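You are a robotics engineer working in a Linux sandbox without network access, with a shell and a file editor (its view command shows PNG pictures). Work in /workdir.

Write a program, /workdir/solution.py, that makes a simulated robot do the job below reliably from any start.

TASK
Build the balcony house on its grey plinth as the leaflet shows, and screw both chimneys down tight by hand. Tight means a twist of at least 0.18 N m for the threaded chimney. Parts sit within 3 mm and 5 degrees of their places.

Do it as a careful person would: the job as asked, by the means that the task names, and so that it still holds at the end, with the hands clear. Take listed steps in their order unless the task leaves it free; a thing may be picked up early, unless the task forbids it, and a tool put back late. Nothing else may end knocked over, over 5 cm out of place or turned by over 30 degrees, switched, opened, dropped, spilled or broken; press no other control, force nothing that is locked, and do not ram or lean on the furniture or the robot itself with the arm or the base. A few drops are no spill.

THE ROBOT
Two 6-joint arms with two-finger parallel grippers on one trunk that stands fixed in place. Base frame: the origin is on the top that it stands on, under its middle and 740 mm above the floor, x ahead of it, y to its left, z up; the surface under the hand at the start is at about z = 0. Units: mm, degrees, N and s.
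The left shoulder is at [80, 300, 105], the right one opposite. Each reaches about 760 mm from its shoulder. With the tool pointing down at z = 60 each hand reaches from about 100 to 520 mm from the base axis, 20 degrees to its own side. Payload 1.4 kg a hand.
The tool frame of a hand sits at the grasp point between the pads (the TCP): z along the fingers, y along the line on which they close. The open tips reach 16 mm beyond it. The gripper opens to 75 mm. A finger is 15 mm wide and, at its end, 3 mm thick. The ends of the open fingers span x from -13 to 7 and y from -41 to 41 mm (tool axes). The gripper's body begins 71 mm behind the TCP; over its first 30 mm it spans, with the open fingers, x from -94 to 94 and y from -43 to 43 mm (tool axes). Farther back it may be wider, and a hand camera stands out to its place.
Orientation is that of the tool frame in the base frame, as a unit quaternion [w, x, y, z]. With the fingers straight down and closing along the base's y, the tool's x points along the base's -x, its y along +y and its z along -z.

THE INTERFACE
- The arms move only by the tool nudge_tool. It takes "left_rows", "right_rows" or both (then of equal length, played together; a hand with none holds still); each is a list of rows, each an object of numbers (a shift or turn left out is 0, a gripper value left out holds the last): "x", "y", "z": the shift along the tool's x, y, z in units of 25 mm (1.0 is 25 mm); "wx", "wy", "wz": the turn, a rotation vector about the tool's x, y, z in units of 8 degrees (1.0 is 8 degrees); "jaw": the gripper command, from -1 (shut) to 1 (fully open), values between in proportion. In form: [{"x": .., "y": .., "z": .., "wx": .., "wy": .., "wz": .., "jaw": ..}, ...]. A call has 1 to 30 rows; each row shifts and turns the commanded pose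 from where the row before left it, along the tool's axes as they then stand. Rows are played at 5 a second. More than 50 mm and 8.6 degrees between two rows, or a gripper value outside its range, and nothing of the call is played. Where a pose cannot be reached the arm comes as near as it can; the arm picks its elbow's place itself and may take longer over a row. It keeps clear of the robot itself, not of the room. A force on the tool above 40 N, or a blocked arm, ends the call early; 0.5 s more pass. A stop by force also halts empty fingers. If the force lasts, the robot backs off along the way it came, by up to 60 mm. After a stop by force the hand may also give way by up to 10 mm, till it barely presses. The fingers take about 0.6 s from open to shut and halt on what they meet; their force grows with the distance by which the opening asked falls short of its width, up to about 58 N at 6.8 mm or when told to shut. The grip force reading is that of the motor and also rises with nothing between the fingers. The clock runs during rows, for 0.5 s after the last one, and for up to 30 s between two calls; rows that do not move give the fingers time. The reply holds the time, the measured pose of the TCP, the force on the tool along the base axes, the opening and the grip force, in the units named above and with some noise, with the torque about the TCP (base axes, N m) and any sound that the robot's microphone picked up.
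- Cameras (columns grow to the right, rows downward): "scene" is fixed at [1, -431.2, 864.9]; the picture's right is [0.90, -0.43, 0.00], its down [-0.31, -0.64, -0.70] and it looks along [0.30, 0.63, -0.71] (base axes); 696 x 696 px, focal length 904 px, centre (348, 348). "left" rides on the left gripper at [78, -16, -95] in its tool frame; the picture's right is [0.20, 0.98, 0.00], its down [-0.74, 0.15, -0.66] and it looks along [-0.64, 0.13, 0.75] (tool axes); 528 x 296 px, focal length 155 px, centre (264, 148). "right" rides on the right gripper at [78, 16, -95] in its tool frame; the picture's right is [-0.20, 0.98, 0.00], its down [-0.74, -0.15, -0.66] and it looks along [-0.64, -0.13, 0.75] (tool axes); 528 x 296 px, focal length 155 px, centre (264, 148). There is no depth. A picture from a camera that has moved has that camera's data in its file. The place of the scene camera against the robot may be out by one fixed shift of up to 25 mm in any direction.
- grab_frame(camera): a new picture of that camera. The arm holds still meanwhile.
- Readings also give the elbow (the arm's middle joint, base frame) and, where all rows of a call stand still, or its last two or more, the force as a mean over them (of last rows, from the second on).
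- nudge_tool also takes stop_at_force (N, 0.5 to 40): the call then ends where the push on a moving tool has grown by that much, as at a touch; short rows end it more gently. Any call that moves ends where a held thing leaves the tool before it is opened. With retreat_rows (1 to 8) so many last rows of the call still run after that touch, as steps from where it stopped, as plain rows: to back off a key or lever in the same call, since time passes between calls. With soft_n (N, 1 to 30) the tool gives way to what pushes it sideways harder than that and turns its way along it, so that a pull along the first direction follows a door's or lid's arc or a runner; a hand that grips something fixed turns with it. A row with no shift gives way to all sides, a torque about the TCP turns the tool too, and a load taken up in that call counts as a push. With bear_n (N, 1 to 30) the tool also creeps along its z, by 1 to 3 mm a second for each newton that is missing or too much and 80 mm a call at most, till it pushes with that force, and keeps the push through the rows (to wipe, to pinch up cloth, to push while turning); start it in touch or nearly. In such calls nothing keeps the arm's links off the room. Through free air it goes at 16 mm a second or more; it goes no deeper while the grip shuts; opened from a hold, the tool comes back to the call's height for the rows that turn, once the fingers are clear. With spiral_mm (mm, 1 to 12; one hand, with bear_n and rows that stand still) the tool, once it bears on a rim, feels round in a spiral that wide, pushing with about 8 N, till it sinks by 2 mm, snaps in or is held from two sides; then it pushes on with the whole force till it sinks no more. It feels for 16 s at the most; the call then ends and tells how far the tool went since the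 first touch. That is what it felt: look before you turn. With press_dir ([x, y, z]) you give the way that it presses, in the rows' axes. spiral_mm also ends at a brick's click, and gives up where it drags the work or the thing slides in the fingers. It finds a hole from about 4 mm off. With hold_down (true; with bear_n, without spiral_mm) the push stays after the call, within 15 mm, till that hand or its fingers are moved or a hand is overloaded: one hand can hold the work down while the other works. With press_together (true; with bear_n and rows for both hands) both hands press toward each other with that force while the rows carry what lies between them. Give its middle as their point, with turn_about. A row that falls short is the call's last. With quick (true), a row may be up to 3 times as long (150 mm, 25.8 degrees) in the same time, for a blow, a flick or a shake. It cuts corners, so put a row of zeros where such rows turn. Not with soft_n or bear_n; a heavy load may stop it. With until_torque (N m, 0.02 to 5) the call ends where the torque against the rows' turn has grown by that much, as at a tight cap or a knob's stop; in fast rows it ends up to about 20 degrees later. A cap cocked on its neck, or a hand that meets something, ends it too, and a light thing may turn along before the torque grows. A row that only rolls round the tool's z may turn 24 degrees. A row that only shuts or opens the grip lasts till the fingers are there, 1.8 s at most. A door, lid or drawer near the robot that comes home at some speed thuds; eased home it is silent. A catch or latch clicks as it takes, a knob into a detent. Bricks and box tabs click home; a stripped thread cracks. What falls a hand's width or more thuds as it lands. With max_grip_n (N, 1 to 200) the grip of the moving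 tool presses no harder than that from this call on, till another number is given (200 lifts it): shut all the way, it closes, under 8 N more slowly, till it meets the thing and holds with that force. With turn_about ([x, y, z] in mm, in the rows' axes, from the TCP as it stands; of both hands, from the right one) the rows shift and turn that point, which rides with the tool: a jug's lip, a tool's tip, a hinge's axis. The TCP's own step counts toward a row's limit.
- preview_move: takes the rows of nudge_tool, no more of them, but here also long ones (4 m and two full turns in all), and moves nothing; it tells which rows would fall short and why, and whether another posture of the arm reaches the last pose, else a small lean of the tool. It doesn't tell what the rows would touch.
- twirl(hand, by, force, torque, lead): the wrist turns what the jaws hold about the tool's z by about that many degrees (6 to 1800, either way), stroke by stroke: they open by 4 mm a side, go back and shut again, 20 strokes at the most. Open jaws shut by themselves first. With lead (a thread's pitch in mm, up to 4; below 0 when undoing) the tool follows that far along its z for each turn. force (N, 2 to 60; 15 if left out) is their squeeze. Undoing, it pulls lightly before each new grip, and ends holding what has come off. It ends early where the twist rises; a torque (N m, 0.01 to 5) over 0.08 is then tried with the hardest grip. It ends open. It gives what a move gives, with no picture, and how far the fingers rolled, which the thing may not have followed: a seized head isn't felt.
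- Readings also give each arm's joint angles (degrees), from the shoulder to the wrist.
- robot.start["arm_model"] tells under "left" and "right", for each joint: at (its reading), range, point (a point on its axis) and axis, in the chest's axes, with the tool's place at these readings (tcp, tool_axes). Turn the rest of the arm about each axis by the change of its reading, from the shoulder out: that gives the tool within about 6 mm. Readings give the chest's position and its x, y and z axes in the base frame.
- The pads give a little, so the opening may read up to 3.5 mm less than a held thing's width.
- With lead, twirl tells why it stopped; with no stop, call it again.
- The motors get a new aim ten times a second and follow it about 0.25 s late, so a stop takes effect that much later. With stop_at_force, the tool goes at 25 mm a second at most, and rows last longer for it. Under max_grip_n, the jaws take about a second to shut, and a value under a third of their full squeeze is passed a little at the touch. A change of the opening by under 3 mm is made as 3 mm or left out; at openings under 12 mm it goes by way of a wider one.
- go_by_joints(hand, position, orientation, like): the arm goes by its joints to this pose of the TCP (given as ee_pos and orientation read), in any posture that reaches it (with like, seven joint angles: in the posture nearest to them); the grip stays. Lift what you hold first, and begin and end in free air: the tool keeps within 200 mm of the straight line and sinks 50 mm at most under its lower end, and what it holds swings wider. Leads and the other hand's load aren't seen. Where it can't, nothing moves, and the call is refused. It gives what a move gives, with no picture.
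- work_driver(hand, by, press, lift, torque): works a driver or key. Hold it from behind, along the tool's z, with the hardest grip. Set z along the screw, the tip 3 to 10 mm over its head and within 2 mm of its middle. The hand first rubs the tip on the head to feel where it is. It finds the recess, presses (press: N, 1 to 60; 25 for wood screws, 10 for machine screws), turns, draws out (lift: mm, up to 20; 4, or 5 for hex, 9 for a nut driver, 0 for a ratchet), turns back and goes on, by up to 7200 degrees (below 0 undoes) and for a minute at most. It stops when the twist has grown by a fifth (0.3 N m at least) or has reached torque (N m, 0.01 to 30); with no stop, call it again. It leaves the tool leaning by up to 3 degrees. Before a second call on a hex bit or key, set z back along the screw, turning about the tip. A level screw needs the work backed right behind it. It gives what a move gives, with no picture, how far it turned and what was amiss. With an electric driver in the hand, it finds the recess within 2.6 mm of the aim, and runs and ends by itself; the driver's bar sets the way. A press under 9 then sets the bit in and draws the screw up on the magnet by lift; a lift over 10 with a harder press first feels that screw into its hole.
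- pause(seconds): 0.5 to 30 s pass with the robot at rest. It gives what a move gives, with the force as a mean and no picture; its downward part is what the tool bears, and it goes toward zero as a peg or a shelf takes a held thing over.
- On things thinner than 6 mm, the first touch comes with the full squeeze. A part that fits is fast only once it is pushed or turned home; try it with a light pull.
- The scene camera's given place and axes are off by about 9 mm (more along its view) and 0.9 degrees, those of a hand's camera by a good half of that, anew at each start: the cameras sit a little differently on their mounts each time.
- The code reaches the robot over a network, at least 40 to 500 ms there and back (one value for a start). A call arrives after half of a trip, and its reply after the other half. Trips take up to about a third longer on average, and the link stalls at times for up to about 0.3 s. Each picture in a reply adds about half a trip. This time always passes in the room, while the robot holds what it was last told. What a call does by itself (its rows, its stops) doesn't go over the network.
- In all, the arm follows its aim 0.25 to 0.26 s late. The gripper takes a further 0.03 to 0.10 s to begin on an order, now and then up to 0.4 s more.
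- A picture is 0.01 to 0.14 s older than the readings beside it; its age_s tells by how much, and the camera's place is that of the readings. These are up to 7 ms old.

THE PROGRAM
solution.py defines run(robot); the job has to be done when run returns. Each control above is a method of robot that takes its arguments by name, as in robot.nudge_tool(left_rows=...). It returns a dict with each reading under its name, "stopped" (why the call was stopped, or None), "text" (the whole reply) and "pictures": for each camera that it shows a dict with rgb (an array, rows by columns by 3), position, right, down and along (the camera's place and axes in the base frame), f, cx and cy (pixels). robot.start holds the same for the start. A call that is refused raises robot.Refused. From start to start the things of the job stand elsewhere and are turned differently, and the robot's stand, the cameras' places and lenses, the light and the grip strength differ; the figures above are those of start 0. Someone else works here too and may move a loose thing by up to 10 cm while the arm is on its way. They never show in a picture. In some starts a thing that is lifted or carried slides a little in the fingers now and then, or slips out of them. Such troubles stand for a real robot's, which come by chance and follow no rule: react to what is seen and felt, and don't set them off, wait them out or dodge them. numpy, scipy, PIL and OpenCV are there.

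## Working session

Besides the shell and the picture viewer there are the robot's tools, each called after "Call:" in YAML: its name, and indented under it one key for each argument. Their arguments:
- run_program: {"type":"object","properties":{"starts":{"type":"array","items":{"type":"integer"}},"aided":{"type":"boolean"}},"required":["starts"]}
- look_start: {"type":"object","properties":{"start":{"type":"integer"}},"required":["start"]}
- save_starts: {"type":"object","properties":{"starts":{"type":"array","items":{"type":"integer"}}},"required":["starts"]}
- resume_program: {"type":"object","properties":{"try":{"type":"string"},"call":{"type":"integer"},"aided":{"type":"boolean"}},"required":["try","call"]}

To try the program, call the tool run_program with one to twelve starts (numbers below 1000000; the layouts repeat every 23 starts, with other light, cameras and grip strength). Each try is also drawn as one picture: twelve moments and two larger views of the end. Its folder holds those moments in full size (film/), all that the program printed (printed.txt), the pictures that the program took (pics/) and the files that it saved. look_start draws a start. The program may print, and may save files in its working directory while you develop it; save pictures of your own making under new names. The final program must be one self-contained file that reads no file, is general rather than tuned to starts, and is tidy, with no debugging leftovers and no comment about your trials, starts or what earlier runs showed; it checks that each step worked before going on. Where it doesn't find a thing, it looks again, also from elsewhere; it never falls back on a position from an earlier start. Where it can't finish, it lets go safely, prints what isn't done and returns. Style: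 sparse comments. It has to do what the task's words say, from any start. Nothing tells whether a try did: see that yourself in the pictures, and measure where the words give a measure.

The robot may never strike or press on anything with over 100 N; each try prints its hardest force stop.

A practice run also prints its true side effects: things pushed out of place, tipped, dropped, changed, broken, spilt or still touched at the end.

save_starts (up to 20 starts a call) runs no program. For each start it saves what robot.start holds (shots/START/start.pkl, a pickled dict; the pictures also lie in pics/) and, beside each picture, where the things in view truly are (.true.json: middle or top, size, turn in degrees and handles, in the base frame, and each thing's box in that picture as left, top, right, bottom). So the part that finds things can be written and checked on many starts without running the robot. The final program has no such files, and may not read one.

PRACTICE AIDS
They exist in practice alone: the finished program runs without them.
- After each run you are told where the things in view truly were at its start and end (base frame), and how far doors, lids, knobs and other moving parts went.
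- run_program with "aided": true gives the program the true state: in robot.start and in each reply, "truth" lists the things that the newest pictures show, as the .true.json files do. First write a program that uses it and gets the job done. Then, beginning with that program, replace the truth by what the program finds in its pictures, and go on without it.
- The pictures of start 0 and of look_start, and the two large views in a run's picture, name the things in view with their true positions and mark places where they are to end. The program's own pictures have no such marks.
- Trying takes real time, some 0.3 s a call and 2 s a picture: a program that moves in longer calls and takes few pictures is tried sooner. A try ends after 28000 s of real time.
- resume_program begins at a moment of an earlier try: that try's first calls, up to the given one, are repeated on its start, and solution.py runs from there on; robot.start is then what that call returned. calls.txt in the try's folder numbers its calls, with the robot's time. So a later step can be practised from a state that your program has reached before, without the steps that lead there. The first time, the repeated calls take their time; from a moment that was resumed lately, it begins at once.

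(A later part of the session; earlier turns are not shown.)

```bash
cd /workdir; cat src/plan.py
```

```text
from arm import *

# ---------------------------------------------------------------- clearance, grasps and routes

AMPLE = 12.0
CLUTTER_HEIGHT = 62.0
TABLE_RISE = 80.0
FINGER_PLAY = 12.0
LEG_COST = 12.0
PAD = 9.5
TURNING_LEAN = 42
TILTS = (0, -10, 10, -16, 16, -24, 24)
# So far from an arm's foot and so skew to it, the house can be reached from its end and its front.
SITE_DISTANCE, SITE_SKEW = 380.0, 54.0
# Where the pads may meet on a part: point, closing axis, width, cost.
PINCHES = {
    "plinth": [((68 * k, -32, 42), 1, 8.4, 0) for k in BOTH],
    "ground storey": [((x * k, 1.65, z), 1, 43.3, cost) for k in BOTH
                      for x, z, cost in ((42, 54, 0), (54, 52, 0.5), (54, 40, 0.5))],
    "upper storey": [((0, 0, 54), 1, 46.6, 0)] + [((60 * k, 1.65, z), 1, 43.3, 1) for k in BOTH for z in (40, 55)],
    "door": [((0, 0, 56), 0, 36, 0), ((0, 0, 54), 1, 8, 2)],
    "shutter": [((0, 0, 56), 0, 28, 0), ((0, 0, 54), 1, 8, 2)],
    "floor": [((x, -37.5, z), 1, 20, abs(x) / 25 + (z - 14.6) / 2) for x in (-36, 0, 36) for z in (14.6, 17.2)],
    "baluster": [((0, 0, 22), 1, 12.6, 0)],
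    "handrail": [((x, 0, z), 1, 16, abs(x) / 25 + z - 8) for x in (-36, 0, 36) for z in (8, 10.4)],
    "roof": [((x, 0, z), 1, 22, abs(x) / 15 + (z - 29.4) / 2) for x in (-22, 0, 22) for z in (29.4, 32)],
    "chimney": [((0, 0, 20), 1, 24.2, 0)],
}
TOPPLED_PINCHES = {
    "ground storey": [((x, y, 35), 2, 70, 2) for x in (-45, 45) for y in (-6, 8)]
    + [((54 * k, 1.65, 16), 1, 43.3, 1) for k in BOTH],
    "upper storey": [((0, y, 36), 2, 72, 2) for y in (-6, 8)] + [((60 * k, 1.65, 16), 1, 43.3, 1) for k in BOTH],
    "door": [((0, y, z), 0, 36, abs(y) / 2) for y in (-6.5, -4, 4, 6.5) for z in (25, 40)],
    "shutter": [((0, y, z), 0, 28, abs(y) / 2) for y in (-6.5, -4, 4, 6.5) for z in (25, 40)],
    "floor": [((70 * k, -37.5, 8.9), 2, 17.8, 2) for k in BOTH],
    "baluster": [((x, 0, 19), 1, 12.6, abs(x) / 2) for x in (-4.2, -2, 2, 4.2)],
    "handrail": [((x, y, 5.4), 2, 10.8, 1 + abs(x) / 25) for x in (-36, 0, 36) for y in (-2.5, 2.5)],
    "roof": [((75 * k, 0, 18), 2, 36, 2) for k in BOTH],
    "chimney": [((0, 0, 14), 1, 20.2, 1)],
}
# The leaflet's order. A part has its seat on a host, meets its guide at entry above the seat,
# and is let go at release above it.
Step = collections.namedtuple("Step", "name host seat entry release")
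STEPS = [Step("ground storey", "plinth", (0, 27.7, 19.7), 192.3, 0),
         Step("door", "ground storey", (0, -15.25, 4.7), 65.3, 22),
         Step("floor", "plinth", (0, 5.5, 89.7), 122.3, 0),
         Step("upper storey", "plinth", (0, 27.7, 96.5), 115.5, 0),
         *[Step("shutter", "upper storey", (30 * k, -15.25, 4.7), 67.3, 24) for k in BOTH],
         *[Step("baluster", "floor", (x, -37.5, 7.8), 10, 0) for x in PEG_X],
         Step("handrail", "floor", (0, -37.5, 39.8), 7.4, 0),
         Step("roof", "plinth", (0, 28, 168.5), 43.5, 0),
         *[Step("chimney", "plinth", (45 * k, 28, 204.5), 7.5, 0) for k in BOTH]]
Leg = collections.namedtuple("Leg", "part arm take opening grasp width place twin final")
Drag = collections.namedtuple("Drag", "arm grasp width path")
HULL_CUTS = {"plinth": range(6), "floor": (0, 1, 2), "roof": (0, 1, 2), "baluster": (0, 5, 6)}


def hulls(name, T):
    """A thing as rounded boxes: frame, half sizes, radius."""
    if name == "leaflet":
        return [(T @ shift((0, -29, 132)) @ rx(-27) @ shift((0, 20, 0)), np.array([210, 20, 150]), 4)]
    shape, cuts = SHAPES[name], HULL_CUTS.get(name, (0, None))
    bounds = [(shape.low[a:b].min(0), shape.high[a:b].max(0)) for a, b in zip(cuts, cuts[1:])]
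    return [(T @ shift((low + high) / 2), (high - low) / 2, 0) for low, high in bounds]


def capsule(T, a, b, radius):
    a, b = apply(T, [a, b])
    frame = shift((a + b) / 2)
    frame[:3, :3] = np.linalg.svd([b - a])[2].T
    return frame, np.array([norm(b - a) / 2, 0, 0]), radius


@functools.cache
def skin(name):
    points = []
    for T, half, _ in hulls(name, np.eye(4)):
        grid = lattice(*(np.linspace(-h, h, int(h / 8) + 2) for h in half)).reshape(-1, 3)
        points.append(apply(T, grid[np.isclose(abs(grid), half).any(1)]))
    return np.concatenate(points)


def gaps(points, radii, obstacles, enough=AMPLE):
    """For each row of spheres, the least clearance from the obstacles."""
    flat = np.ascontiguousarray(points.reshape(-1, 3).T, np.float32)
    r = np.broadcast_to(np.float32(radii), points.shape[:-1]).ravel()
    least = np.full(len(r), enough, float)
    for T, half, radius in obstacles:
        reach = np.float32(abs(T[:3, :3]) @ half + radius + enough)
        near = np.nonzero(abs(flat[1] - np.float32(T[1, 3])) - r < reach[1])[0]
        for axis in (0, 2):
            near = near[abs(flat[axis, near] - T[axis, 3]) - r[near] < reach[axis]]
        if len(near):
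            out = abs((flat[:, near].T - T[:3, 3]) @ T[:3, :3]) - half
            gap = norm(out.clip(0)) + out.max(1).clip(None, 0) - radius - r[near]
            least[near] = np.minimum(least[near], gap)
    return least.reshape(points.shape[:-1]).min(-1)


def beads(a, b, radius, spacing=None):
    count = int(norm(np.subtract(a, b)) / (spacing or 1.3 * radius)) + 2
    return np.c_[np.linspace(a, b, count), np.full(count, radius)]


@functools.cache
def hand_spheres(hand):
    """Centres, radii with a margin, and the way in which each moves with the jaws."""
    finger = []
    for z in (14.5, 9, 2, -7, -18, -32, -48, -59):
        x, inner, outer = (np.interp(-z, -FINGER[:, 0], FINGER[:, k]) for k in (1, 2, 3))
        r, y = (outer - inner) / 2, (outer + inner) / 2
        finger.append(beads((x - 1 + r, y, z), (7 - r, y, z), r + 0.5 + (14.5 - z) / 25, 5 + 2 * r))
    finger = np.concatenate(finger)
    y = -20 * SIDE[hand]
    body = np.concatenate([beads((-86, k, -78), (-8, k, -78), 21) for k in (-26, 0, 26)] + [
        beads((80, y, -106), (88, y, -122), 25), beads((15, y / 2, -123), (60, y, -123), 19)])
    spheres = np.r_[finger, finger * (1, -1, 1, 1), body]
    return spheres[:, :3], spheres[:, 3], np.repeat([0.5, -0.5, 0], [len(finger), len(finger), len(body)])


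def hand_points(hand, opening):
    centres, radii, side = hand_spheres(hand)
    return centres + np.multiply.outer(opening, side)[..., None] * (0, 1, 0), radii


LIMB_SPHERES = [(k, beads(a, b, r + 7)) for k, a, b, r in LIMBS[2:]]


def opening_for(width):
    return np.minimum(width + FINGER_PLAY, FULLY_OPEN)


@functools.cache
def grasps(name, toppled=False):
    """Tool poses in a part's frame, with their widths and costs."""
    found = []
    for point, axis, width, cost in PINCHES[name] + (TOPPLED_PINCHES[name] if toppled else []):
        across = (rz(90), np.eye(4), rx(90))[axis]
        for flip, lean in itertools.product((0, 180), range(-180, 180, 15) if toppled else range(-42, 71, 7)):
            T = shift(point) @ across @ rz(flip) @ ry(180 - lean) @ shift(-PAD * UP)
            points, radii = hand_points("left", opening_for(width))
            if not (flip and name in SYMMETRY and not toppled) and gaps(
                    apply(T, points)[None], radii, hulls(name, np.eye(4)))[0] > 0:
                awkward = abs(lean - TURNING_LEAN) / 5 if name == "chimney" else abs(lean) / 30
                found.append((T, width, cost + (0 if toppled else awkward)))
    return tuple(np.array(column) for column in zip(*found))


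def twins(name):
    """The turns that leave a part looking the same."""
    return rz(np.linspace(0, 360, SYMMETRY.get(name, 1), endpoint=False))


def ways_to_grasp(part, tilts):
    """Each grasp on each twin, also tilted out of true to gain reach."""
    ways = list(itertools.product(twins(part.name), tilts))
    tools = grasps(part.name, part.toppled)[0] @ shift(PAD * UP)
    return (np.stack([twin @ tools @ rx(tilt) @ shift(-(PAD + abs(tilt) / 7) * UP) for twin, tilt in ways], 1),
            np.abs([tilt for _, tilt in ways]))


def sweep_gaps(paths, part):
    """The room between a part and the plinth on each of its paths."""
    rim = skin("plinth")[(skin("plinth")[:, 2] < 1) & (abs(skin("plinth")[:, :2]) > (84, 59)).any(1)]
    return gaps(apply_all(paths, rim + 5 * UP).reshape(len(paths), -1, 3), 0, hulls(part.name, part.world), 30)


class Room:
    """The things on the table and the two arms, and ways to move among them."""

    def __init__(self, robot):
        self.robot, self.arms = robot, [Arm(robot, hand) for hand in SIDE]
        self.parts, self.reserved, self.strip = [], [], None
        self.unknown_height = 228.0

    def other(self, arm):
        return self.arms[arm is self.arms[0]]

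    def named(self, name):
        return [part for part in self.parts if part.name == name]

    def loose(self):
        return [p for p in self.parts if p.parent is None and p.name not in FIXTURES + ("plinth",)]

    def things(self, without=()):
        return [hull for p in self.parts if p not in without for hull in hulls(p.name, p.world)] + [
            capsule(np.eye(4), *piece) for piece in MAST]

    def obstacles(self, arm, without=()):
        other = self.other(arm)
        links = other.model(other.q)
        return self.things([*without, arm.held]) + [capsule(links[k], *rest) for k, *rest in LIMBS] + [
            (links[-1] @ shift((0, 0, -60)), np.array([100, 55, 76]), 5)]

    def clearance(self, arm, q, opening, obstacles, ground=0.0, load=None):
        links = arm.model(q)
        points, radii = hand_points(arm.hand, opening)
        if load is not None:
            points, radii = np.r_[points, load], np.r_[radii, np.full(len(load), 4.0)]
        points = apply_all(links[-1], points)
        shoulder = [capsule(np.eye(4), *piece[1:]) for piece in LIMBS[1:3]]
        own = np.minimum(gaps(apply_all(inv(links[1]), points), radii, shoulder),
                         gaps(points, radii, [capsule(shift(arm.foot), (0, 0, 0), (0, 0, 70), 52)]))
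        points = np.concatenate([points] + [apply_all(links[k], s[:, :3]) for k, s in LIMB_SPHERES[::-1]], 1)
        radii = np.concatenate([radii] + [s[:, 3] for _, s in LIMB_SPHERES[::-1]])
        height = (points[..., 2] - radii)[:, :-len(LIMB_SPHERES[0][1])].min(1) - ground
        height = height if ground else np.where(height > 0, AMPLE, height)
        off_axis = ((links[4] - links[0])[..., 3] * links[0][..., 0]).sum(1) - 70
        return np.min([own, height, off_axis, gaps(points, radii, obstacles)], 0)

    def strain(self, arm, tools, opening, obstacles, rise=0.0):
        """The cost of coming down on tool poses from a height; infinite where it can't be done."""
        opening = np.broadcast_to(opening, tools.shape[:-2]).ravel()
        flat, cost = tools.reshape(-1, 4, 4), np.zeros(opening.shape)
        for height in {0.0, rise}:
            q = arm.joints(raised(flat, height))
            spare = np.minimum(q - LOW - (0, 0, 28, 0, 8, 0), HIGH - q - (0, 0, 0, 0, 8, 0)).min(1)
            cost = np.maximum(cost, np.where(spare > 0, 6 / (spare.clip(0) + 2) + q[:, 1].clip(25) / 20 - 1.25, np.inf))
        least = np.full(len(flat), AMPLE)
        for height in np.linspace(0, rise, math.ceil(rise / 28) + 1):
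            alive = np.nonzero((cost < np.inf) & (least > 0))[0]
            for k in range(0, len(alive), 1000):
                i = alive[k:k + 1000]
                q = arm.joints(raised(flat[i], height))
                least[i] = np.minimum(least[i], self.clearance(arm, q, opening[i], obstacles))
        return np.where(least > 0, cost + 8 / (least.clip(0) + 2), np.inf).reshape(tools.shape[:-2])

    def route(self, arm, goal, opening=None):
        """A free way through joint space, with less room asked for near its ends."""
        obstacles, opening = self.obstacles(arm), max(arm.width, opening or 0)
        load = apply(inv(arm.tool) @ arm.held.world, skin(arm.held.name)) if arm.held else None

        def room(q):
            return self.clearance(arm, q, opening, obstacles, self.unknown_height, load)

        def leg(a, b, mm, degrees):
            T = fk(arm.hand, np.linspace(a, b, 7))
            distance, angle = apart(T[:-1], T[1:])
            return np.linspace(a, b, int(6 * max(distance.max() / mm, angle.max() / degrees)) + 2)

        def free(a, b):
            q = leg(a, b, 14, 6)
            need = (at_ends - 1.5 + 0.6 * norm(q[:, None] - ends)).min(1).clip(None, AMPLE - 0.1)
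            return (room(q) >= need).all()

        ends = np.array([arm.q, goal])
        at_ends = room(ends)
        trees, link = ([[ends[0]]], [[ends[1]]]), list(ends) if free(*ends) else None
        for k in range(0 if link else 500):
            mine, theirs = trees[k % 2], trees[1 - k % 2]
            branch = mine[RANDOM.integers(len(mine))]
            step = (RANDOM.normal(size=6) * (0.6, 0.6, 0.7, 0.9, 0.6, 1) - (0, 0.5, 0.4, 0, 0, 0)) * min(9 + k / 2, 30)
            via = (branch[-1] + step + (theirs[0][0] - branch[-1]) * RANDOM.uniform(0, 1, 6) ** 2)
            via = via.clip(np.maximum(LOW, (-120, -45, 30, -80, 10, -180)), HIGH - (2, 2, 2, 4, 10, 4))
            if room(via[None])[0] < AMPLE - 0.1 or not free(branch[-1], via):
                continue
            mine.append(branch + [via])
            near = sorted(theirs, key=lambda b: norm(b[-1] - via) + 15 * len(b))[:3]
            joined = next((mine[-1] + b[::-1] for b in near if free(via, b[-1])), None)
            if joined:
                link = joined[::-1] if k % 2 else joined
                break
        if link is None:
            raise Setback(f"no free way for the {arm.hand} arm")
        for k in range(len(link) - 2, 0, -1):
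            if free(link[k - 1], link[k + 1]):
                del link[k]
        return np.concatenate([leg(a, b, 34, 8) for a, b in zip(link, link[1:])] + [ends[1:]])[1:]

    def travel(self, arm, goal, opening=None):
        if arm.play(self.route(arm, goal, opening), opening) or abs(arm.q - goal).max() > 6:
            raise Setback(f"the {arm.hand} arm was held up on its way")

    def rest_joints(self, arm, outward=70.0):
        return arm.joints(shift(arm.foot) @ rz(outward * SIDE[arm.hand]) @ shift((290, 0, 285)) @ ry(145))

    def park(self, arm):
        if abs(arm.q - self.rest_joints(arm)).max() > 5:
            self.travel(arm, self.rest_joints(arm))

    def use(self, arm):
        self.park(self.other(arm))
        return arm

    def free_places(self, part, count):
        """Random poses on the kit's strip of the table with room all round."""
        ways = [np.eye(4)] * 2 + (rests(part.name, True) if part.toppled else [])
        ways = np.array(ways)[RANDOM.integers(len(ways), size=1500)]
        xy = RANDOM.uniform(*self.strip, (len(ways), 2))
        poses = shift(np.c_[xy, np.zeros(len(xy))]) @ rz(RANDOM.uniform(0, 360, len(xy))) @ ways
        points = apply_all(poses, skin(part.name))
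        feet = [(shift(arm.foot), np.array([42, 100, 20]), 0) for arm in self.arms]
        gap = gaps(points, 0, self.things([part]) + self.reserved + feet, 30)
        gap *= ((points[..., :2] > self.strip[0]) & (points[..., :2] < self.strip[1])).all((1, 2))
        best = np.argsort(-gap - RANDOM.uniform(0, 15, len(gap)))
        best = best[gap[best] > 12][:count]
        return poses[best], (30 - gap[best]) / 6

    def reach_costs(self, part, poses, rise, obstacles, tilts=(0,)):
        """Costs by pose, arm, grasp and way of taking that grasp."""
        _, widths, costs = grasps(part.name, part.toppled)
        tools, tilt = ways_to_grasp(part, tilts)
        opening = opening_for(widths[:, None] + tilt / 2)
        return np.stack([self.strain(arm, poses[:, None, None] @ tools, opening, obstacles, rise)
                         for arm in self.arms], 1) + costs[:, None] / 2 + tilt / 4

    def blocker(self, part, pose, rise, tilts):
        """A loose part that keeps the hands from a pose."""
        near = sorted((p for p in self.loose() if p is not part), key=lambda p: norm(p.middle - pose[:3, 3]))
        for k, other in enumerate(near):
            if self.reach_costs(part, pose[None], rise, self.things([part] + near[:k + 1]), tilts).min() < np.inf:
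                return other
        raise Setback(f"neither hand can get at the {part.name} or its place")

    def next_leg(self, part, goal=None, rise=0.0, depth=0):
        """The next carry that brings a part nearer to its goal, or with none out of the way."""
        tools, widths, _ = grasps(part.name, part.toppled)
        obstacles, poses = self.things([part]), part.world[None]
        for tilts in ((0,), TILTS):
            start = self.reach_costs(part, poses, TABLE_RISE, obstacles, tilts)[0]
            if start.min() < np.inf:
                break
        costs = [start]
        if goal is not None:
            poses = np.r_[poses, [goal]]
            costs += list(self.reach_costs(part, goal[None], rise, obstacles))
            costs[1][self.arms.index(self.other(self.builder()))] += 5
        for cost, pose, up, ways in zip(costs, poses, (TABLE_RISE, rise), (TILTS, (0,))):
            if cost.min() == np.inf and depth < 3:
                return self.next_leg(self.blocker(part, pose, up, ways), depth=depth + 1)
        crowding = np.zeros(len(poses))
        for batch in range(14):
            best = np.array([cost.min(2).ravel() for cost in costs])
            legs = np.array([(best + row).min(1) for row in best]) + LEG_COST + crowding
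            legs[:, 0] = np.inf
            to_go = np.full(len(poses), np.inf)
            to_go[1:None if goal is None else 2] = 0
            for _ in range(4):
                to_go = np.minimum(to_go, (legs + to_go).min(1))
            if to_go[0] < LEG_COST * (2.1 + 0.45 * batch):
                stop = (legs[0] + to_go).argmin()
                a, g = divmod((best[0] + best[stop]).argmin(), len(tools))
                takes, tilt = ways_to_grasp(part, tilts)
                k, twin = start[a, g].argmin(), twins(part.name)[costs[stop][a, g].argmin()]
                self.dbg = batch, to_go[0], tilt[k]  # DEV
                return Leg(part, self.arms[a], takes[g, k], opening_for(widths[g] + tilt[k] / 2),
                           tools[g], widths[g], poses[stop], twin, goal is not None and stop == 1)
            more, crowded = self.free_places(part, np.clip(2500 // len(tools) // len(twins(part.name)), 6, 60))
            poses, crowding = np.r_[poses, more], np.r_[crowding, crowded]
            costs += list(self.reach_costs(part, more, TABLE_RISE, obstacles))
        raise Setback(f"found no way to bring the {part.name} to its place")

    def builder(self):
        return min(self.arms, key=lambda arm: norm(arm.foot - self.named("plinth")[0].middle))

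    def handy(self, plinth, slack):
        out = plinth.world[:3, 3] - self.builder().foot
        skew = abs(wrap(heading(plinth.world[:, 1]) - heading(out)))
        return abs(skew - SITE_SKEW) < slack and abs(norm(out) - SITE_DISTANCE) < 35 + 2 * slack

    def shuts_in(self, site, without):
        """Whether a house on that site would keep the hands from a part."""
        house = hulls("plinth", site) + [(site @ shift((0, 15, 140)), np.array([85, 57, 50]), 0)]
        near = [p for p in self.loose() if p not in without and norm(p.middle - site[:3, 3]) < 220]
        return any(self.reach_costs(p, p.world[None], TABLE_RISE, self.things([p, *without]) + house, TILTS).min() > 12
                   for p in sorted(near, key=lambda p: norm(p.middle - site[:3, 3])))

    def plan_drag(self, plinth):
        """A way to slide the plinth to a handy pose that disturbs few parts."""
        arm, here, n = self.builder(), plinth.world, 1500
        bearing = heading(here[:3, 3] - arm.foot) + RANDOM.normal(0, 10, n)
        distance, skew = SITE_DISTANCE + RANDOM.uniform(-40, 35, n), SITE_SKEW * RANDOM.choice(BOTH, n)
        slide = arm.foot + rz(bearing)[:, :3, 0] * distance[:, None] - here[:3, 3]
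        swivel, share = wrap(bearing + skew - heading(here[:, 1])), np.linspace(0, 1, 13)
        bulge = RANDOM.normal(size=(n, 1, 3)) * (15, 15, 0) * np.sin(np.pi * share)[:, None]
        paths = shift(slide[:, None] * share[:, None] + bulge) @ here @ rz(
            swivel[:, None] * share ** RANDOM.uniform(1, 2, (n, 1)))
        cost = abs(swivel) / 40 + (norm(slide) + norm(bulge).max(1) + distance) / 80
        movable = [p for p in self.loose() if not p.racked]
        for part in self.parts:
            if part is not plinth and part.parent is None:
                gap, at_first = sweep_gaps(paths[:, 1:], part), sweep_gaps(paths[:1, :1], part)[0]
                cost += (3 if part in movable else 100) * (gap < min(9, at_first - 1)) - gap / 30
        tools, widths, grasp_costs = grasps("plinth")
        for _ in range(60):
            path = paths[cost.argmin()]
            cost += 50 * (apart(path[-1], paths[:, -1]) < np.array([[12], [20]])).all(0)
            gone = [p for p in movable if sweep_gaps(path[None, 1:], p)[0] < 9]
            obstacles, opening = self.things([plinth, *gone]), opening_for(widths)
            total = (grasp_costs + self.strain(arm, path[:, None] @ tools, opening, obstacles).max(0) + sum(
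                self.strain(arm, T @ tools, opening, obstacles + hulls("plinth", T), TABLE_RISE) for T in path[[0, -1]]))
            if total.min() < np.inf and not self.shuts_in(path[-1], [plinth, *gone]):
                return Drag(arm, tools[total.argmin()], widths[total.argmin()], path)
        raise Setback("found no way to turn the plinth")
```

```bash
cd /workdir; cat src/watch.py src/find.py
```

```text
from plan import *

# ---------------------------------------------------------------- looking and calibrating

HAND_VIEW_SPREAD = (0.3, 0.3, 0.3, 0.07, 0.07, 0.07)
SCENE_VIEW_SPREAD = (1.0, 1.0, 1.0, 0.03, 0.03, 0.03)
Shot = collections.namedtuple("Shot", "view arm q swing")


def fit_mount(arm, views):
    """Finds a hand camera's place from the open fingers in the mean of its pictures."""
    picture = dict(arm.robot.start["pictures"][arm.hand], rgb=np.mean([v.rgb for v in views], 0))
    fingers = Node(shift(500 * UP), shape=hand_shape(FULLY_OPEN, 0))
    camera = Node(fingers.T @ arm.given_mount, spread=ERROR_SPREAD[12:18])
    palm = Node(fingers.T, shape=Shape([box(ROBOT, -120, 12, -80, 80, -135, -57)]))
    view = View(picture, camera, [palm])
    Matcher(view).search([fingers], camera, camera.spread)
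    outlines = align([view], [fingers], [camera], reaches=(3.0, 2.0, 1.5, 1.2))
    log("mount", arm.hand, twist(inv(camera.prior) @ camera.T), agreement(outlines))  # DEV
    if agreement(outlines)[0] > 0.5:
        arm.error[12:18] = arm.expected[12:18] = twist(inv(camera.prior) @ camera.T)
        arm.certainty[12:18, 12:18] = normal_equations(outlines, [camera], 1.5)[0]


class Watch(Room):
    """Keeps the room's model true by looking."""

    def __init__(self, robot):
        super().__init__(robot)
        self.scene_node = Node(camera_pose(robot.start["pictures"]["scene"]), spread=(14, 14, 14, 0.6, 0.6, 0.6))
        self.greys, self.hints = {}, []

    def scene(self):
        picture = self.robot.grab_frame(camera="scene")["pictures"]["scene"]
        node = Node(self.scene_node.T, spread=SCENE_VIEW_SPREAD)
        bodies = [MAST_BODY] + [body for arm in self.arms for body in arm.bodies()]
        return View(picture, node, bodies, self.greys.get("scene"))

    def look(self, arm):
        for _ in range(3):
            before = arm.tool
            picture = self.robot.grab_frame(camera=arm.hand)["pictures"][arm.hand]
            arm.note_pose(camera_pose(picture) @ inv(arm.given_mount))
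            if apart(before, arm.tool)[0] < 0.6:
                break
            log("still moving", apart(before, arm.tool), level=2)  # DEV
        node = Node(arm.tool @ arm.mount(), spread=HAND_VIEW_SPREAD)
        own = arm.bodies()
        bodies = [MAST_BODY, *self.other(arm).bodies(), *own[:3], Node(inv(arm.mount()), node, shape=own[-1].shape)]
        return View(picture, node, bodies, self.greys.get(arm.hand))

    def lookouts(self, arm, point, farthest):
        """Free postures from which a hand's camera sees a point, the nearest views first."""
        q = RANDOM.uniform((-100, -30, 35, -10, 25, -112), (85, 50, 135, 84, 155, 112), (5000, 6))
        tools = arm.model(q)[-1]
        x, y, z = apply_all(inv(tools @ arm.mount()), point[None])[:, 0].T
        hand = apply_all(tools, hand_shape(FULLY_OPEN, 0).corners[::3])
        good = (abs(x) < 0.8 * z) & (abs(y + 0.35 * z) < 0.4 * z) & (abs(hand[..., :2] - (270, 0)) < (230, 760)).all((1, 2))
        q, distance = q[good], norm(np.c_[x, y, z])[good]
        free = self.clearance(arm, q, FULLY_OPEN, self.obstacles(arm), self.unknown_height) > AMPLE - 0.1
        order = np.argsort(distance[free])
        return q[free][order[:max(6, (distance[free] < farthest).sum())]]

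    def tour(self, arm, points, farthest):
        """Looks at each point from a posture unlike the others."""
        chosen, shots = [arm.q], []
        for point in points:
            q = self.lookouts(self.use(arm), point, farthest)
            if len(q):
                chosen.append(q[norm((q[:, None] - chosen) * (1, 1, 1, 1, 1, 0.5)).min(1).argmax()])
        del chosen[0]
        while chosen:
            self.travel(arm, chosen.pop(abs(np.array(chosen) - arm.q).max(1).argmin()), FULLY_OPEN)
            shots.append(Shot(self.look(arm), arm, arm.q, arm.swing))
        return shots

    def calibrate(self, shots, scenes, reaches=(2.0, 1.2)):
        """Fits the arms' errors, the cameras and the parts to all the pictures together."""
        def predicted(shot, error):
            return shot.arm.model(shot.q, shot.swing, error)[-1] @ shot.arm.mount(error)

        def solve(H, g):
            n, m = len(g), len(ERROR_MEAN)
            H, g = np.pad(H, (0, 2 * m)), np.pad(g, (0, 2 * m))
            own = {arm: slice(n + k * m, n + k * m + m) for k, arm in enumerate(self.arms)}
            for arm, e in own.items():
                H[e, e], g[e] = arm.certainty, arm.certainty @ (arm.error - arm.expected)
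            for k, (shot, J) in enumerate(zip(shots, slopes)):
                node, v, e = shot.view.node, slice(6 * k, 6 * k + 6), own[shot.arm]
                H[e, v] = -J / node.spread ** 2
                H[v, e] = H[e, v].T
                H[e, e] -= H[e, v] @ J.T
                g[e] += H[e, v] @ twist(inv(node.prior) @ node.T)
            step = np.linalg.solve(H, g)
            for arm, e in own.items():
                arm.error = arm.error - step[e]
            for shot in shots:
                shot.view.node.prior = predicted(shot, shot.arm.error)
            return step[:n]

        slopes, nudges = [], 0.01 * np.eye(len(ERROR_MEAN))
        for shot in shots:
            prior = shot.view.node.prior = predicted(shot, shot.arm.error)
            slopes.append(100 * twist(inv(prior) @ np.array([predicted(shot, shot.arm.error + d) for d in nudges])))
        parts = [part for part in self.parts if part.name != "leaflet"]
        for part in parts:
            part.ground(30, 20)
        outlines = align([shot.view for shot in shots] + scenes, parts,
                         [shot.view.node for shot in shots] + [self.scene_node] + parts, self.parts, reaches, solve)
        for arm in self.arms:
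            arm.node.T = arm.model(arm.q, arm.swing)[-1]
        return outlines

    def place_shot(self, shot, spread):
        """Finds where a picture was taken from; tells whether the known parts fit it."""
        node = shot.view.node
        parts = [part for part in self.parts if part.name != "leaflet"]
        node.put(shot.arm.model(shot.q, shot.swing)[-1] @ shot.arm.mount(), 3 * np.array(spread))
        Matcher(shot.view).search(parts, node, spread, self.parts, count=int(300 * spread[0]))
        share, amount = agreement(align([shot.view], parts, [node], self.parts))
        log("shot", shot.arm.hand, spread[0], twist(inv(node.prior) @ node.T), round(share, 2), round(amount), level=2)  # DEV
        node.spread = np.array(HAND_VIEW_SPREAD)
        return share > 0.52 and amount > 50

    def place_shots(self, shots, scenes):
        placed = []
        for shot in shots * 2:
            if all(shot is not other for other in placed):
                before = sum(other.arm is shot.arm for other in placed)
                mm, degrees = (13, 2.7) if before < 2 else (6, 1.5) if before < 5 else (3, 0.6)
                if self.place_shot(shot, (mm,) * 3 + (degrees,) * 3):
                    placed.append(shot)
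                    if before in (1, 4):
                        self.calibrate(placed, scenes, (1.5,))
        self.calibrate(placed, scenes)
        return placed

    def first_sight(self, views):
        """Finds what the scene camera shows, and from that how it hangs over the table."""
        grey = self.greys["scene"] = commonest_grey(np.concatenate([view.table_colours() for view in views]))
        for view in views:
            view.node, view.grey = self.scene_node, grey
        for name in STOCK:
            before = len(self.parts)
            hunt([name], views, self.parts, slack=6 if before < 2 else 3 if before < 4 else 2)
            if before < len(self.parts) < 9:
                self.calibrate([], views)
        log("first sight", len(self.parts), self.missing())  # DEV
        if len(self.parts) < 3:
            raise Setback("the kit is not in sight")

    def first_tour(self, arm):
        middles = np.array([part.middle for part in self.parts if part.name != "leaflet"])
        near = np.resize(middles[np.argsort(norm(middles - arm.foot))], (8, 3))
        shots = self.tour(arm, (near + near.mean(0)) / 2, 430)
        views = [shot.view for shot in shots]
        fit_mount(arm, views)
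        grey = self.greys[arm.hand] = commonest_grey(np.concatenate([view.table_colours() for view in views]))
        for view in views:
            view.grey, view.robot_bodies[-1].T = grey, inv(arm.mount())
        return shots

    def missing(self):
        return [name for name in STOCK if lacking(name, self.parts) > (name == "leaflet")]

    def hunt_missing(self, views):
        for toppled in (False, True):
            hunt(self.missing(), views, self.parts, toppled)

    def forget(self, part):
        self.parts.remove(part)
        self.hints.append(part.middle * (1, 1, 0))

    def take_stock(self, views):
        """Forgets the loose parts whose places these pictures show empty; tells whether there were any."""
        gone = []
        for part in self.loose():
            near = [view for view in best_views(views, part.middle, 2, 12)
                    if norm(part.middle - view.eye) < min(0.09 * part.shape.radius, 2.8) * view.f]
            copy, others = Part(part.name, part.T), [p for p in self.parts if p is not part]
            copy.loosen(3, 3)
            merit = rate(copy, align(near, [copy], [copy], others, (3.0, 1.5)), near, others)
            log("stock", part.name, part.middle, merit, copy.dbg, [v.f for v in near]) if merit is not None and merit < 0.35 else 0  # DEV
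            if merit is not None and merit < 0.15:
                gone.append(part)
        for part in gone:
            self.forget(part)
        return bool(gone)

    def search(self):
        """Looks for missing parts where they were last, then all over the table."""
        middle = np.mean(self.hints or [part.middle for part in self.parts], 0)
        grid = sorted(lattice((170, 430), np.arange(-600, 601, 300), [0]).reshape(-1, 3), key=lambda p: norm(p - middle))
        for point in self.hints * 2 + grid:
            if not set(self.missing()) - set(FIXTURES):
                break
            arm = min(self.arms, key=lambda a: norm(a.foot - point))
            views = [shot.view for shot in self.tour(arm, [point] * 3, 300)] + [self.scene()]
            if self.hints:
                self.take_stock(views)
            self.hunt_missing(views)
            log("searched", point, self.missing())  # DEV
            keep_views(self, views)  # DEV
        self.hints = []

    def survey(self):
        """Gets the arms clear, finds the kit, and learns the errors of arms and cameras."""
        self.parts, scenes = [], [self.scene()]
        for arm in (arm for arm in self.arms if arm.tool[2, 3] < self.unknown_height):
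            arm.line(raised(arm.tool, max(0, 165 - arm.tool[2, 3])), 30, opening=FULLY_OPEN)
            outward = SIDE[arm.hand] * heading(arm.tool[:3, 3] - arm.foot)
            arm.play(np.linspace(arm.q, self.rest_joints(arm, outward), 9)[1:])
        for arm in self.arms:
            self.park(arm)
        scenes.append(self.scene())
        self.first_sight(scenes)
        middle = np.mean([part.middle for part in self.parts], 0)
        order = sorted(self.arms, key=lambda arm: norm(arm.foot - middle))
        shots = self.place_shots([shot for arm in order for shot in self.first_tour(arm)], scenes)
        views = scenes[1:] + [shot.view for shot in shots]
        self.dev_shots = shots, scenes  # DEV
        review(self.parts, views)
        log("reviewed", len(shots), len(self.parts), self.missing())  # DEV
        self.hunt_missing(views)
        log("hunted", self.missing())  # DEV
        self.search()
        if not self.named("plinth") or not self.named("leaflet"):
            raise Setback("the plinth or the leaflet is not in sight")
        self.unknown_height = CLUTTER_HEIGHT
        for arm in order[::-1]:
            big = sorted((p.middle for p in self.parts if 60 < p.shape.radius < 200), key=lambda p: norm(p - arm.foot))
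            shots += [shot for shot in self.tour(arm, big[:6 if arm is order[0] else 3], 230)
                      if self.place_shot(shot, (2, 2, 2, 0.4, 0.4, 0.4))]
        outlines = self.calibrate(shots, scenes, (2.0, 1.4, 1.2))
        log("calibrated", len(shots), agreement(outlines), self.missing(), "rms", np.sqrt(np.mean([twist(inv(s.view.node.prior) @ s.view.node.T) ** 2 for s in shots], 0)))  # DEV
        for arm in self.arms: log(arm.hand, arm.error, level=2)  # DEV
        if agreement(outlines)[0] < 0.5:
            raise Setback("the pictures do not agree with one another")
        corners = np.concatenate([apply(p.world, p.shape.corners) for p in self.parts if p.name != "leaflet"])
        self.strip = np.array([(40, corners[:, 1].min()), (455, corners[:, 1].max())])
from see import *

# ---------------------------------------------------------------- finding things

STOCK = {"plinth": 1, "roof": 1, "floor": 1, "door": 1, "shutter": 2, "door rack": 1, "peg rack": 1,
         "leaflet": 2, "upper storey": 1, "ground storey": 1, "handrail": 1, "baluster": 4, "chimney": 2}
FIXTURES = ("door rack", "peg rack", "leaflet")
SYMMETRY = {"roof": 2, "handrail": 2, "door rack": 2, "peg rack": 2, "chimney": 8, "baluster": 24}
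LOOKALIKES = [("ground storey", "upper storey"), ("door rack", "peg rack")]
FACING_ROBOT = rz(-90)
RACK_FLOOR = 6.0
SIDES_DOWN = [rx(90), rx(-90), ry(90), ry(-90), rx(180)]
TOPPLED = {"ground storey": SIDES_DOWN, "upper storey": SIDES_DOWN, "door": SIDES_DOWN[:4] + [rx(0)],
           "shutter": SIDES_DOWN[:4] + [rx(0)], "floor": [rx(188.4)], "baluster": [rx(90)],
           "roof": [rx(221.5), rx(180)], "handrail": [rx(90)], "chimney": [rx(85.2)]}


def rests(name, toppled):
    """Poses in which a part may lie at the origin."""
    if not toppled:
        return [shift(UP * RACK_FLOOR * (name in ("door", "shutter")))]
    return [raised(R, -apply(R, SHAPES[name].corners)[:, 2].min()) for R in TOPPLED.get(name, [])]


class Part(Node):
    def __init__(self, name, T):
        super().__init__(T, shape=SHAPES[name])
        self.name = name

    @property
    def toppled(self):
        return bool(self.world[2, 2] < 0.9)

    @property
    def racked(self):
        return self.name in ("door", "shutter") and not self.toppled and self.world[2, 3] > RACK_FLOOR / 2

    def loosen(self, slide, swivel, rise=0.25, tilt=0.15):
        """Sets the spread round the present pose, given along and across the table."""
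        R = self.world[:3, :3] ** 2
        self.put(self.T, np.sqrt(np.square([(slide, slide, rise), (tilt, tilt, swivel)]) @ R).ravel())

    def ground(self, slide, swivel):
        """As loosen, round the nearest pose in which the part rests on the table."""
        ways = rests(self.name, False) + rests(self.name, True)
        rest = min(ways, key=lambda T: abs(T[2, 2] - self.T[2, 2]) * 30 + abs(T[2, 3] - self.T[2, 3])
                   + norm(T[2, :2] - self.T[2, :2]) * 30)
        level = untwist(np.r_[0, 0, 0, np.degrees(np.cross(rest[2, :3], self.T[2, :3]))])
        self.loosen(slide, swivel)
        self.prior = raised(self.T @ level, rest[2, 3] - self.T[2, 3])

    def depth_in(self, other):
        """How deep the middles of this part's solids lie in another's."""
        p = apply(inv(other.world) @ self.world, (self.shape.low + self.shape.high) / 2)[:, None]
        return np.minimum(p - other.shape.low, other.shape.high - p).min(2).max()


def sightings(view, name, toppled, known):
    """Places on the table where a picture shows a part's paint that nothing known explains."""
    shape = SHAPES[name]
    height = np.mean([apply(rest, shape.middle)[2] for rest in rests(name, toppled)])
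    paint, step = shape.paint[0], max(3.0, shape.radius / 16)
    grid = lattice(np.arange(-60, 720, step), np.arange(-860, 860, step), [16 if name == "plinth" else height])[:, :, 0]
    uv = view.project(grid)
    mass = lookup(view.paint_maps[paint], uv) / np.float32(255) * view.within(uv)
    mass[(mass < 0.4) | (norm(grid - view.eye) > min(0.15 * shape.radius, 3.2) * view.f)] = 0
    hit = cast(view.eye, unit(grid[mass > 0] - view.eye), [*known, *view.robot_bodies])[1]
    mass[mass > 0] *= ~np.isin(hit, (paint, ROBOT, PAPER, STEEL))
    size = 0.3 * shape.radius / step
    peak = cv2.GaussianBlur(mass, (0, 0), size) - 0.8 * cv2.GaussianBlur(mass, (0, 0), 3 * size)
    i, j = np.nonzero((peak == cv2.dilate(peak, np.ones((int(2 * size) * 2 + 1,) * 2))) & (peak > 0.08))
    return [(peak[i[k], j[k]], grid[i[k], j[k]], view) for k in np.argsort(-peak[i, j])[:7]]


def gathered(seen, radius):
    """Joins sightings of the same place: spots with their views, the likeliest first."""
    while seen:
        peaks, spots = (np.array([s[k] for s in seen]) for k in (0, 1))
        near = norm(spots[:, None] - spots) < radius
        group = near[(near @ peaks ** 2).argmax()]
        yield sorted((s[1:] for s, inside in zip(seen, group) if inside),
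                     key=lambda s: norm(s[0] - s[1].eye) / s[1].f + 9 * (not best_views([s[1]], s[0], 1, 30)))
        seen = [s for s, inside in zip(seen, group) if not inside]


def guesses(matcher, name, rest, spot, known):
    """The poses round a spot that suit one picture best."""
    shape, view = SHAPES[name], matcher.view
    period = 360 / SYMMETRY.get(name, 1) if rest[2, 2] > 0.9 else 360
    pixels = shape.radius * view.f / norm(spot - view.eye)
    blurs = (5.0, 2.4, 1.6) if pixels > 70 else (2.4, 1.6, 1.0) if pixels > 15 else (1.6, 1.0, 1.0)
    starts, swivel = rz(np.arange(0, period, 22.5)) @ rest, 7
    starts = shift((spot - apply_all(starts, shape.middle[None])[:, 0]) * (1, 1, 0)) @ starts
    if name == "leaflet":
        offsets = lattice((-40, 10, 60), (-90, -30, 30, 90), [-spot[2]]).reshape(-1, 3)
        starts, swivel = shift(spot + offsets) @ FACING_ROBOT, 2.5
    found = []
    for T in starts:
        part = Part(name, T)
        part.loosen(min(2 + shape.radius / 7, 22), swivel)
        found.append((matcher.search([part], part, part.spread, known, blurs, 400), part))
    found.sort(key=lambda f: -f[0])
    return [part for score, part in found[:3] if score > max(0.2, 0.75 * found[0][0])]


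def rate(part, outlines, views, others):
    """Tells from 0 to 1 how well a part suits the pictures; None if they hardly show it."""
    edges, amount = agreement(outlines, part)
    if amount < 3 + part.shape.radius / 5:
        return None
    colour = colour_agreement(views, part, [k for k in others if k is not part])
    part.dbg = edges, colour, amount  # DEV
    return edges * min(1.0, 0.15 + colour)


def judge(part, views, known, slack=1.0):
    others = [k for k in known if k is not part]
    part.loosen(6, 6, 0.25 * slack ** 2, 0.15 * slack)
    merit = rate(part, align(views, [part], [part], others), views, others)
    return 0.0 if merit is None or any(part.depth_in(k) > 3.5 for k in others) else merit


def best_views(views, point, count, rim=3):
    views = [v for v in views if v.within(v.project(point), rim)
             and cast(v.eye, unit([point - v.eye]), v.robot_bodies)[0][0] > norm(point - v.eye)]
    return sorted(views, key=lambda v: norm(point - v.eye) / v.f)[:count]


def lacking(name, known):
    return STOCK[name] - sum(part.name == name for part in known)


def least_merit(name):
    return 0.3 if name == "leaflet" else 0.5


def best_reading(part, views, others, slack=1.0):
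    """Tries a part as its lookalike and turned round; gives the merit and the best of them."""
    names = next((group for group in LOOKALIKES if part.name in group), [part.name])
    turns = [np.eye(4)] if part.name in (*SYMMETRY, "leaflet") and not part.toppled else [np.eye(4), rz(180)]
    if part.toppled:
        turns += [rx(180), ry(180)]
    middle, rated = part.shape.middle, []
    for name, half_turn in itertools.product(names, turns):
        option = Part(name, part.T @ shift(middle) @ half_turn @ shift(-middle))
        merit = judge(option, views, others, slack)
        amount = sum(Outline(view, option, others).weight.sum() for view in views) if len(turns) > 1 else 1
        rated.append((merit * amount ** 0.5, merit, option))
    log("reading", part.name, [np.round(r[:2], 2) for r in rated], level=2)  # DEV
    return max(rated, key=lambda r: r[0])[1:]


def hunt(names, views, known, toppled=False, slack=1.0):
    """Adds to the known parts those of these kinds that one view shows and others bear out."""
    seen = {name: [] for name in names if rests(name, toppled) and lacking(name, known)}
    for view, name in itertools.product(views, seen):
        seen[name] += sightings(view, name, toppled, known)
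    for name, shape in ((name, SHAPES[name]) for name in seen):
        for group in itertools.islice(gathered(seen[name], 8 + shape.radius / 2), lacking(name, known) + 3):
            for spot, view in group[:2 * bool(lacking(name, known))]:
                matcher, some = Matcher(view, shape.paint[0]), list(dict.fromkeys([view] + best_views(views, spot, 5)))
                rated = [(judge(part, some[:3], known, slack), part) for rest in rests(name, toppled)
                         for part in guesses(matcher, name, rest, spot, known)]
                merit, part = max(rated, key=lambda r: r[0], default=(0, None))
                if merit > 0.6 * least_merit(name):
                    merit, part = best_reading(part, some, known, slack)
                log("hunt", name, toppled, spot, len(group), merit, level=2)  # DEV
                if merit > least_merit(name) and lacking(part.name, known):
                    known.append(part)
                    break


def review(known, views):
    """Takes the best reading of each part, and drops what the views don't bear out."""
    rated = [best_reading(part, best_views(views, part.middle, 7), [k for k in known if k is not part])
             for part in known]
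    known.clear()
    for merit, part in sorted(rated, key=lambda r: -r[0]):
        if merit > 0.8 * least_merit(part.name) and lacking(part.name, known):
            known.append(part)
def log(*a, level=1): pass  # DEV
def snap(*a): pass  # DEV
def record(*a): pass  # DEV
```

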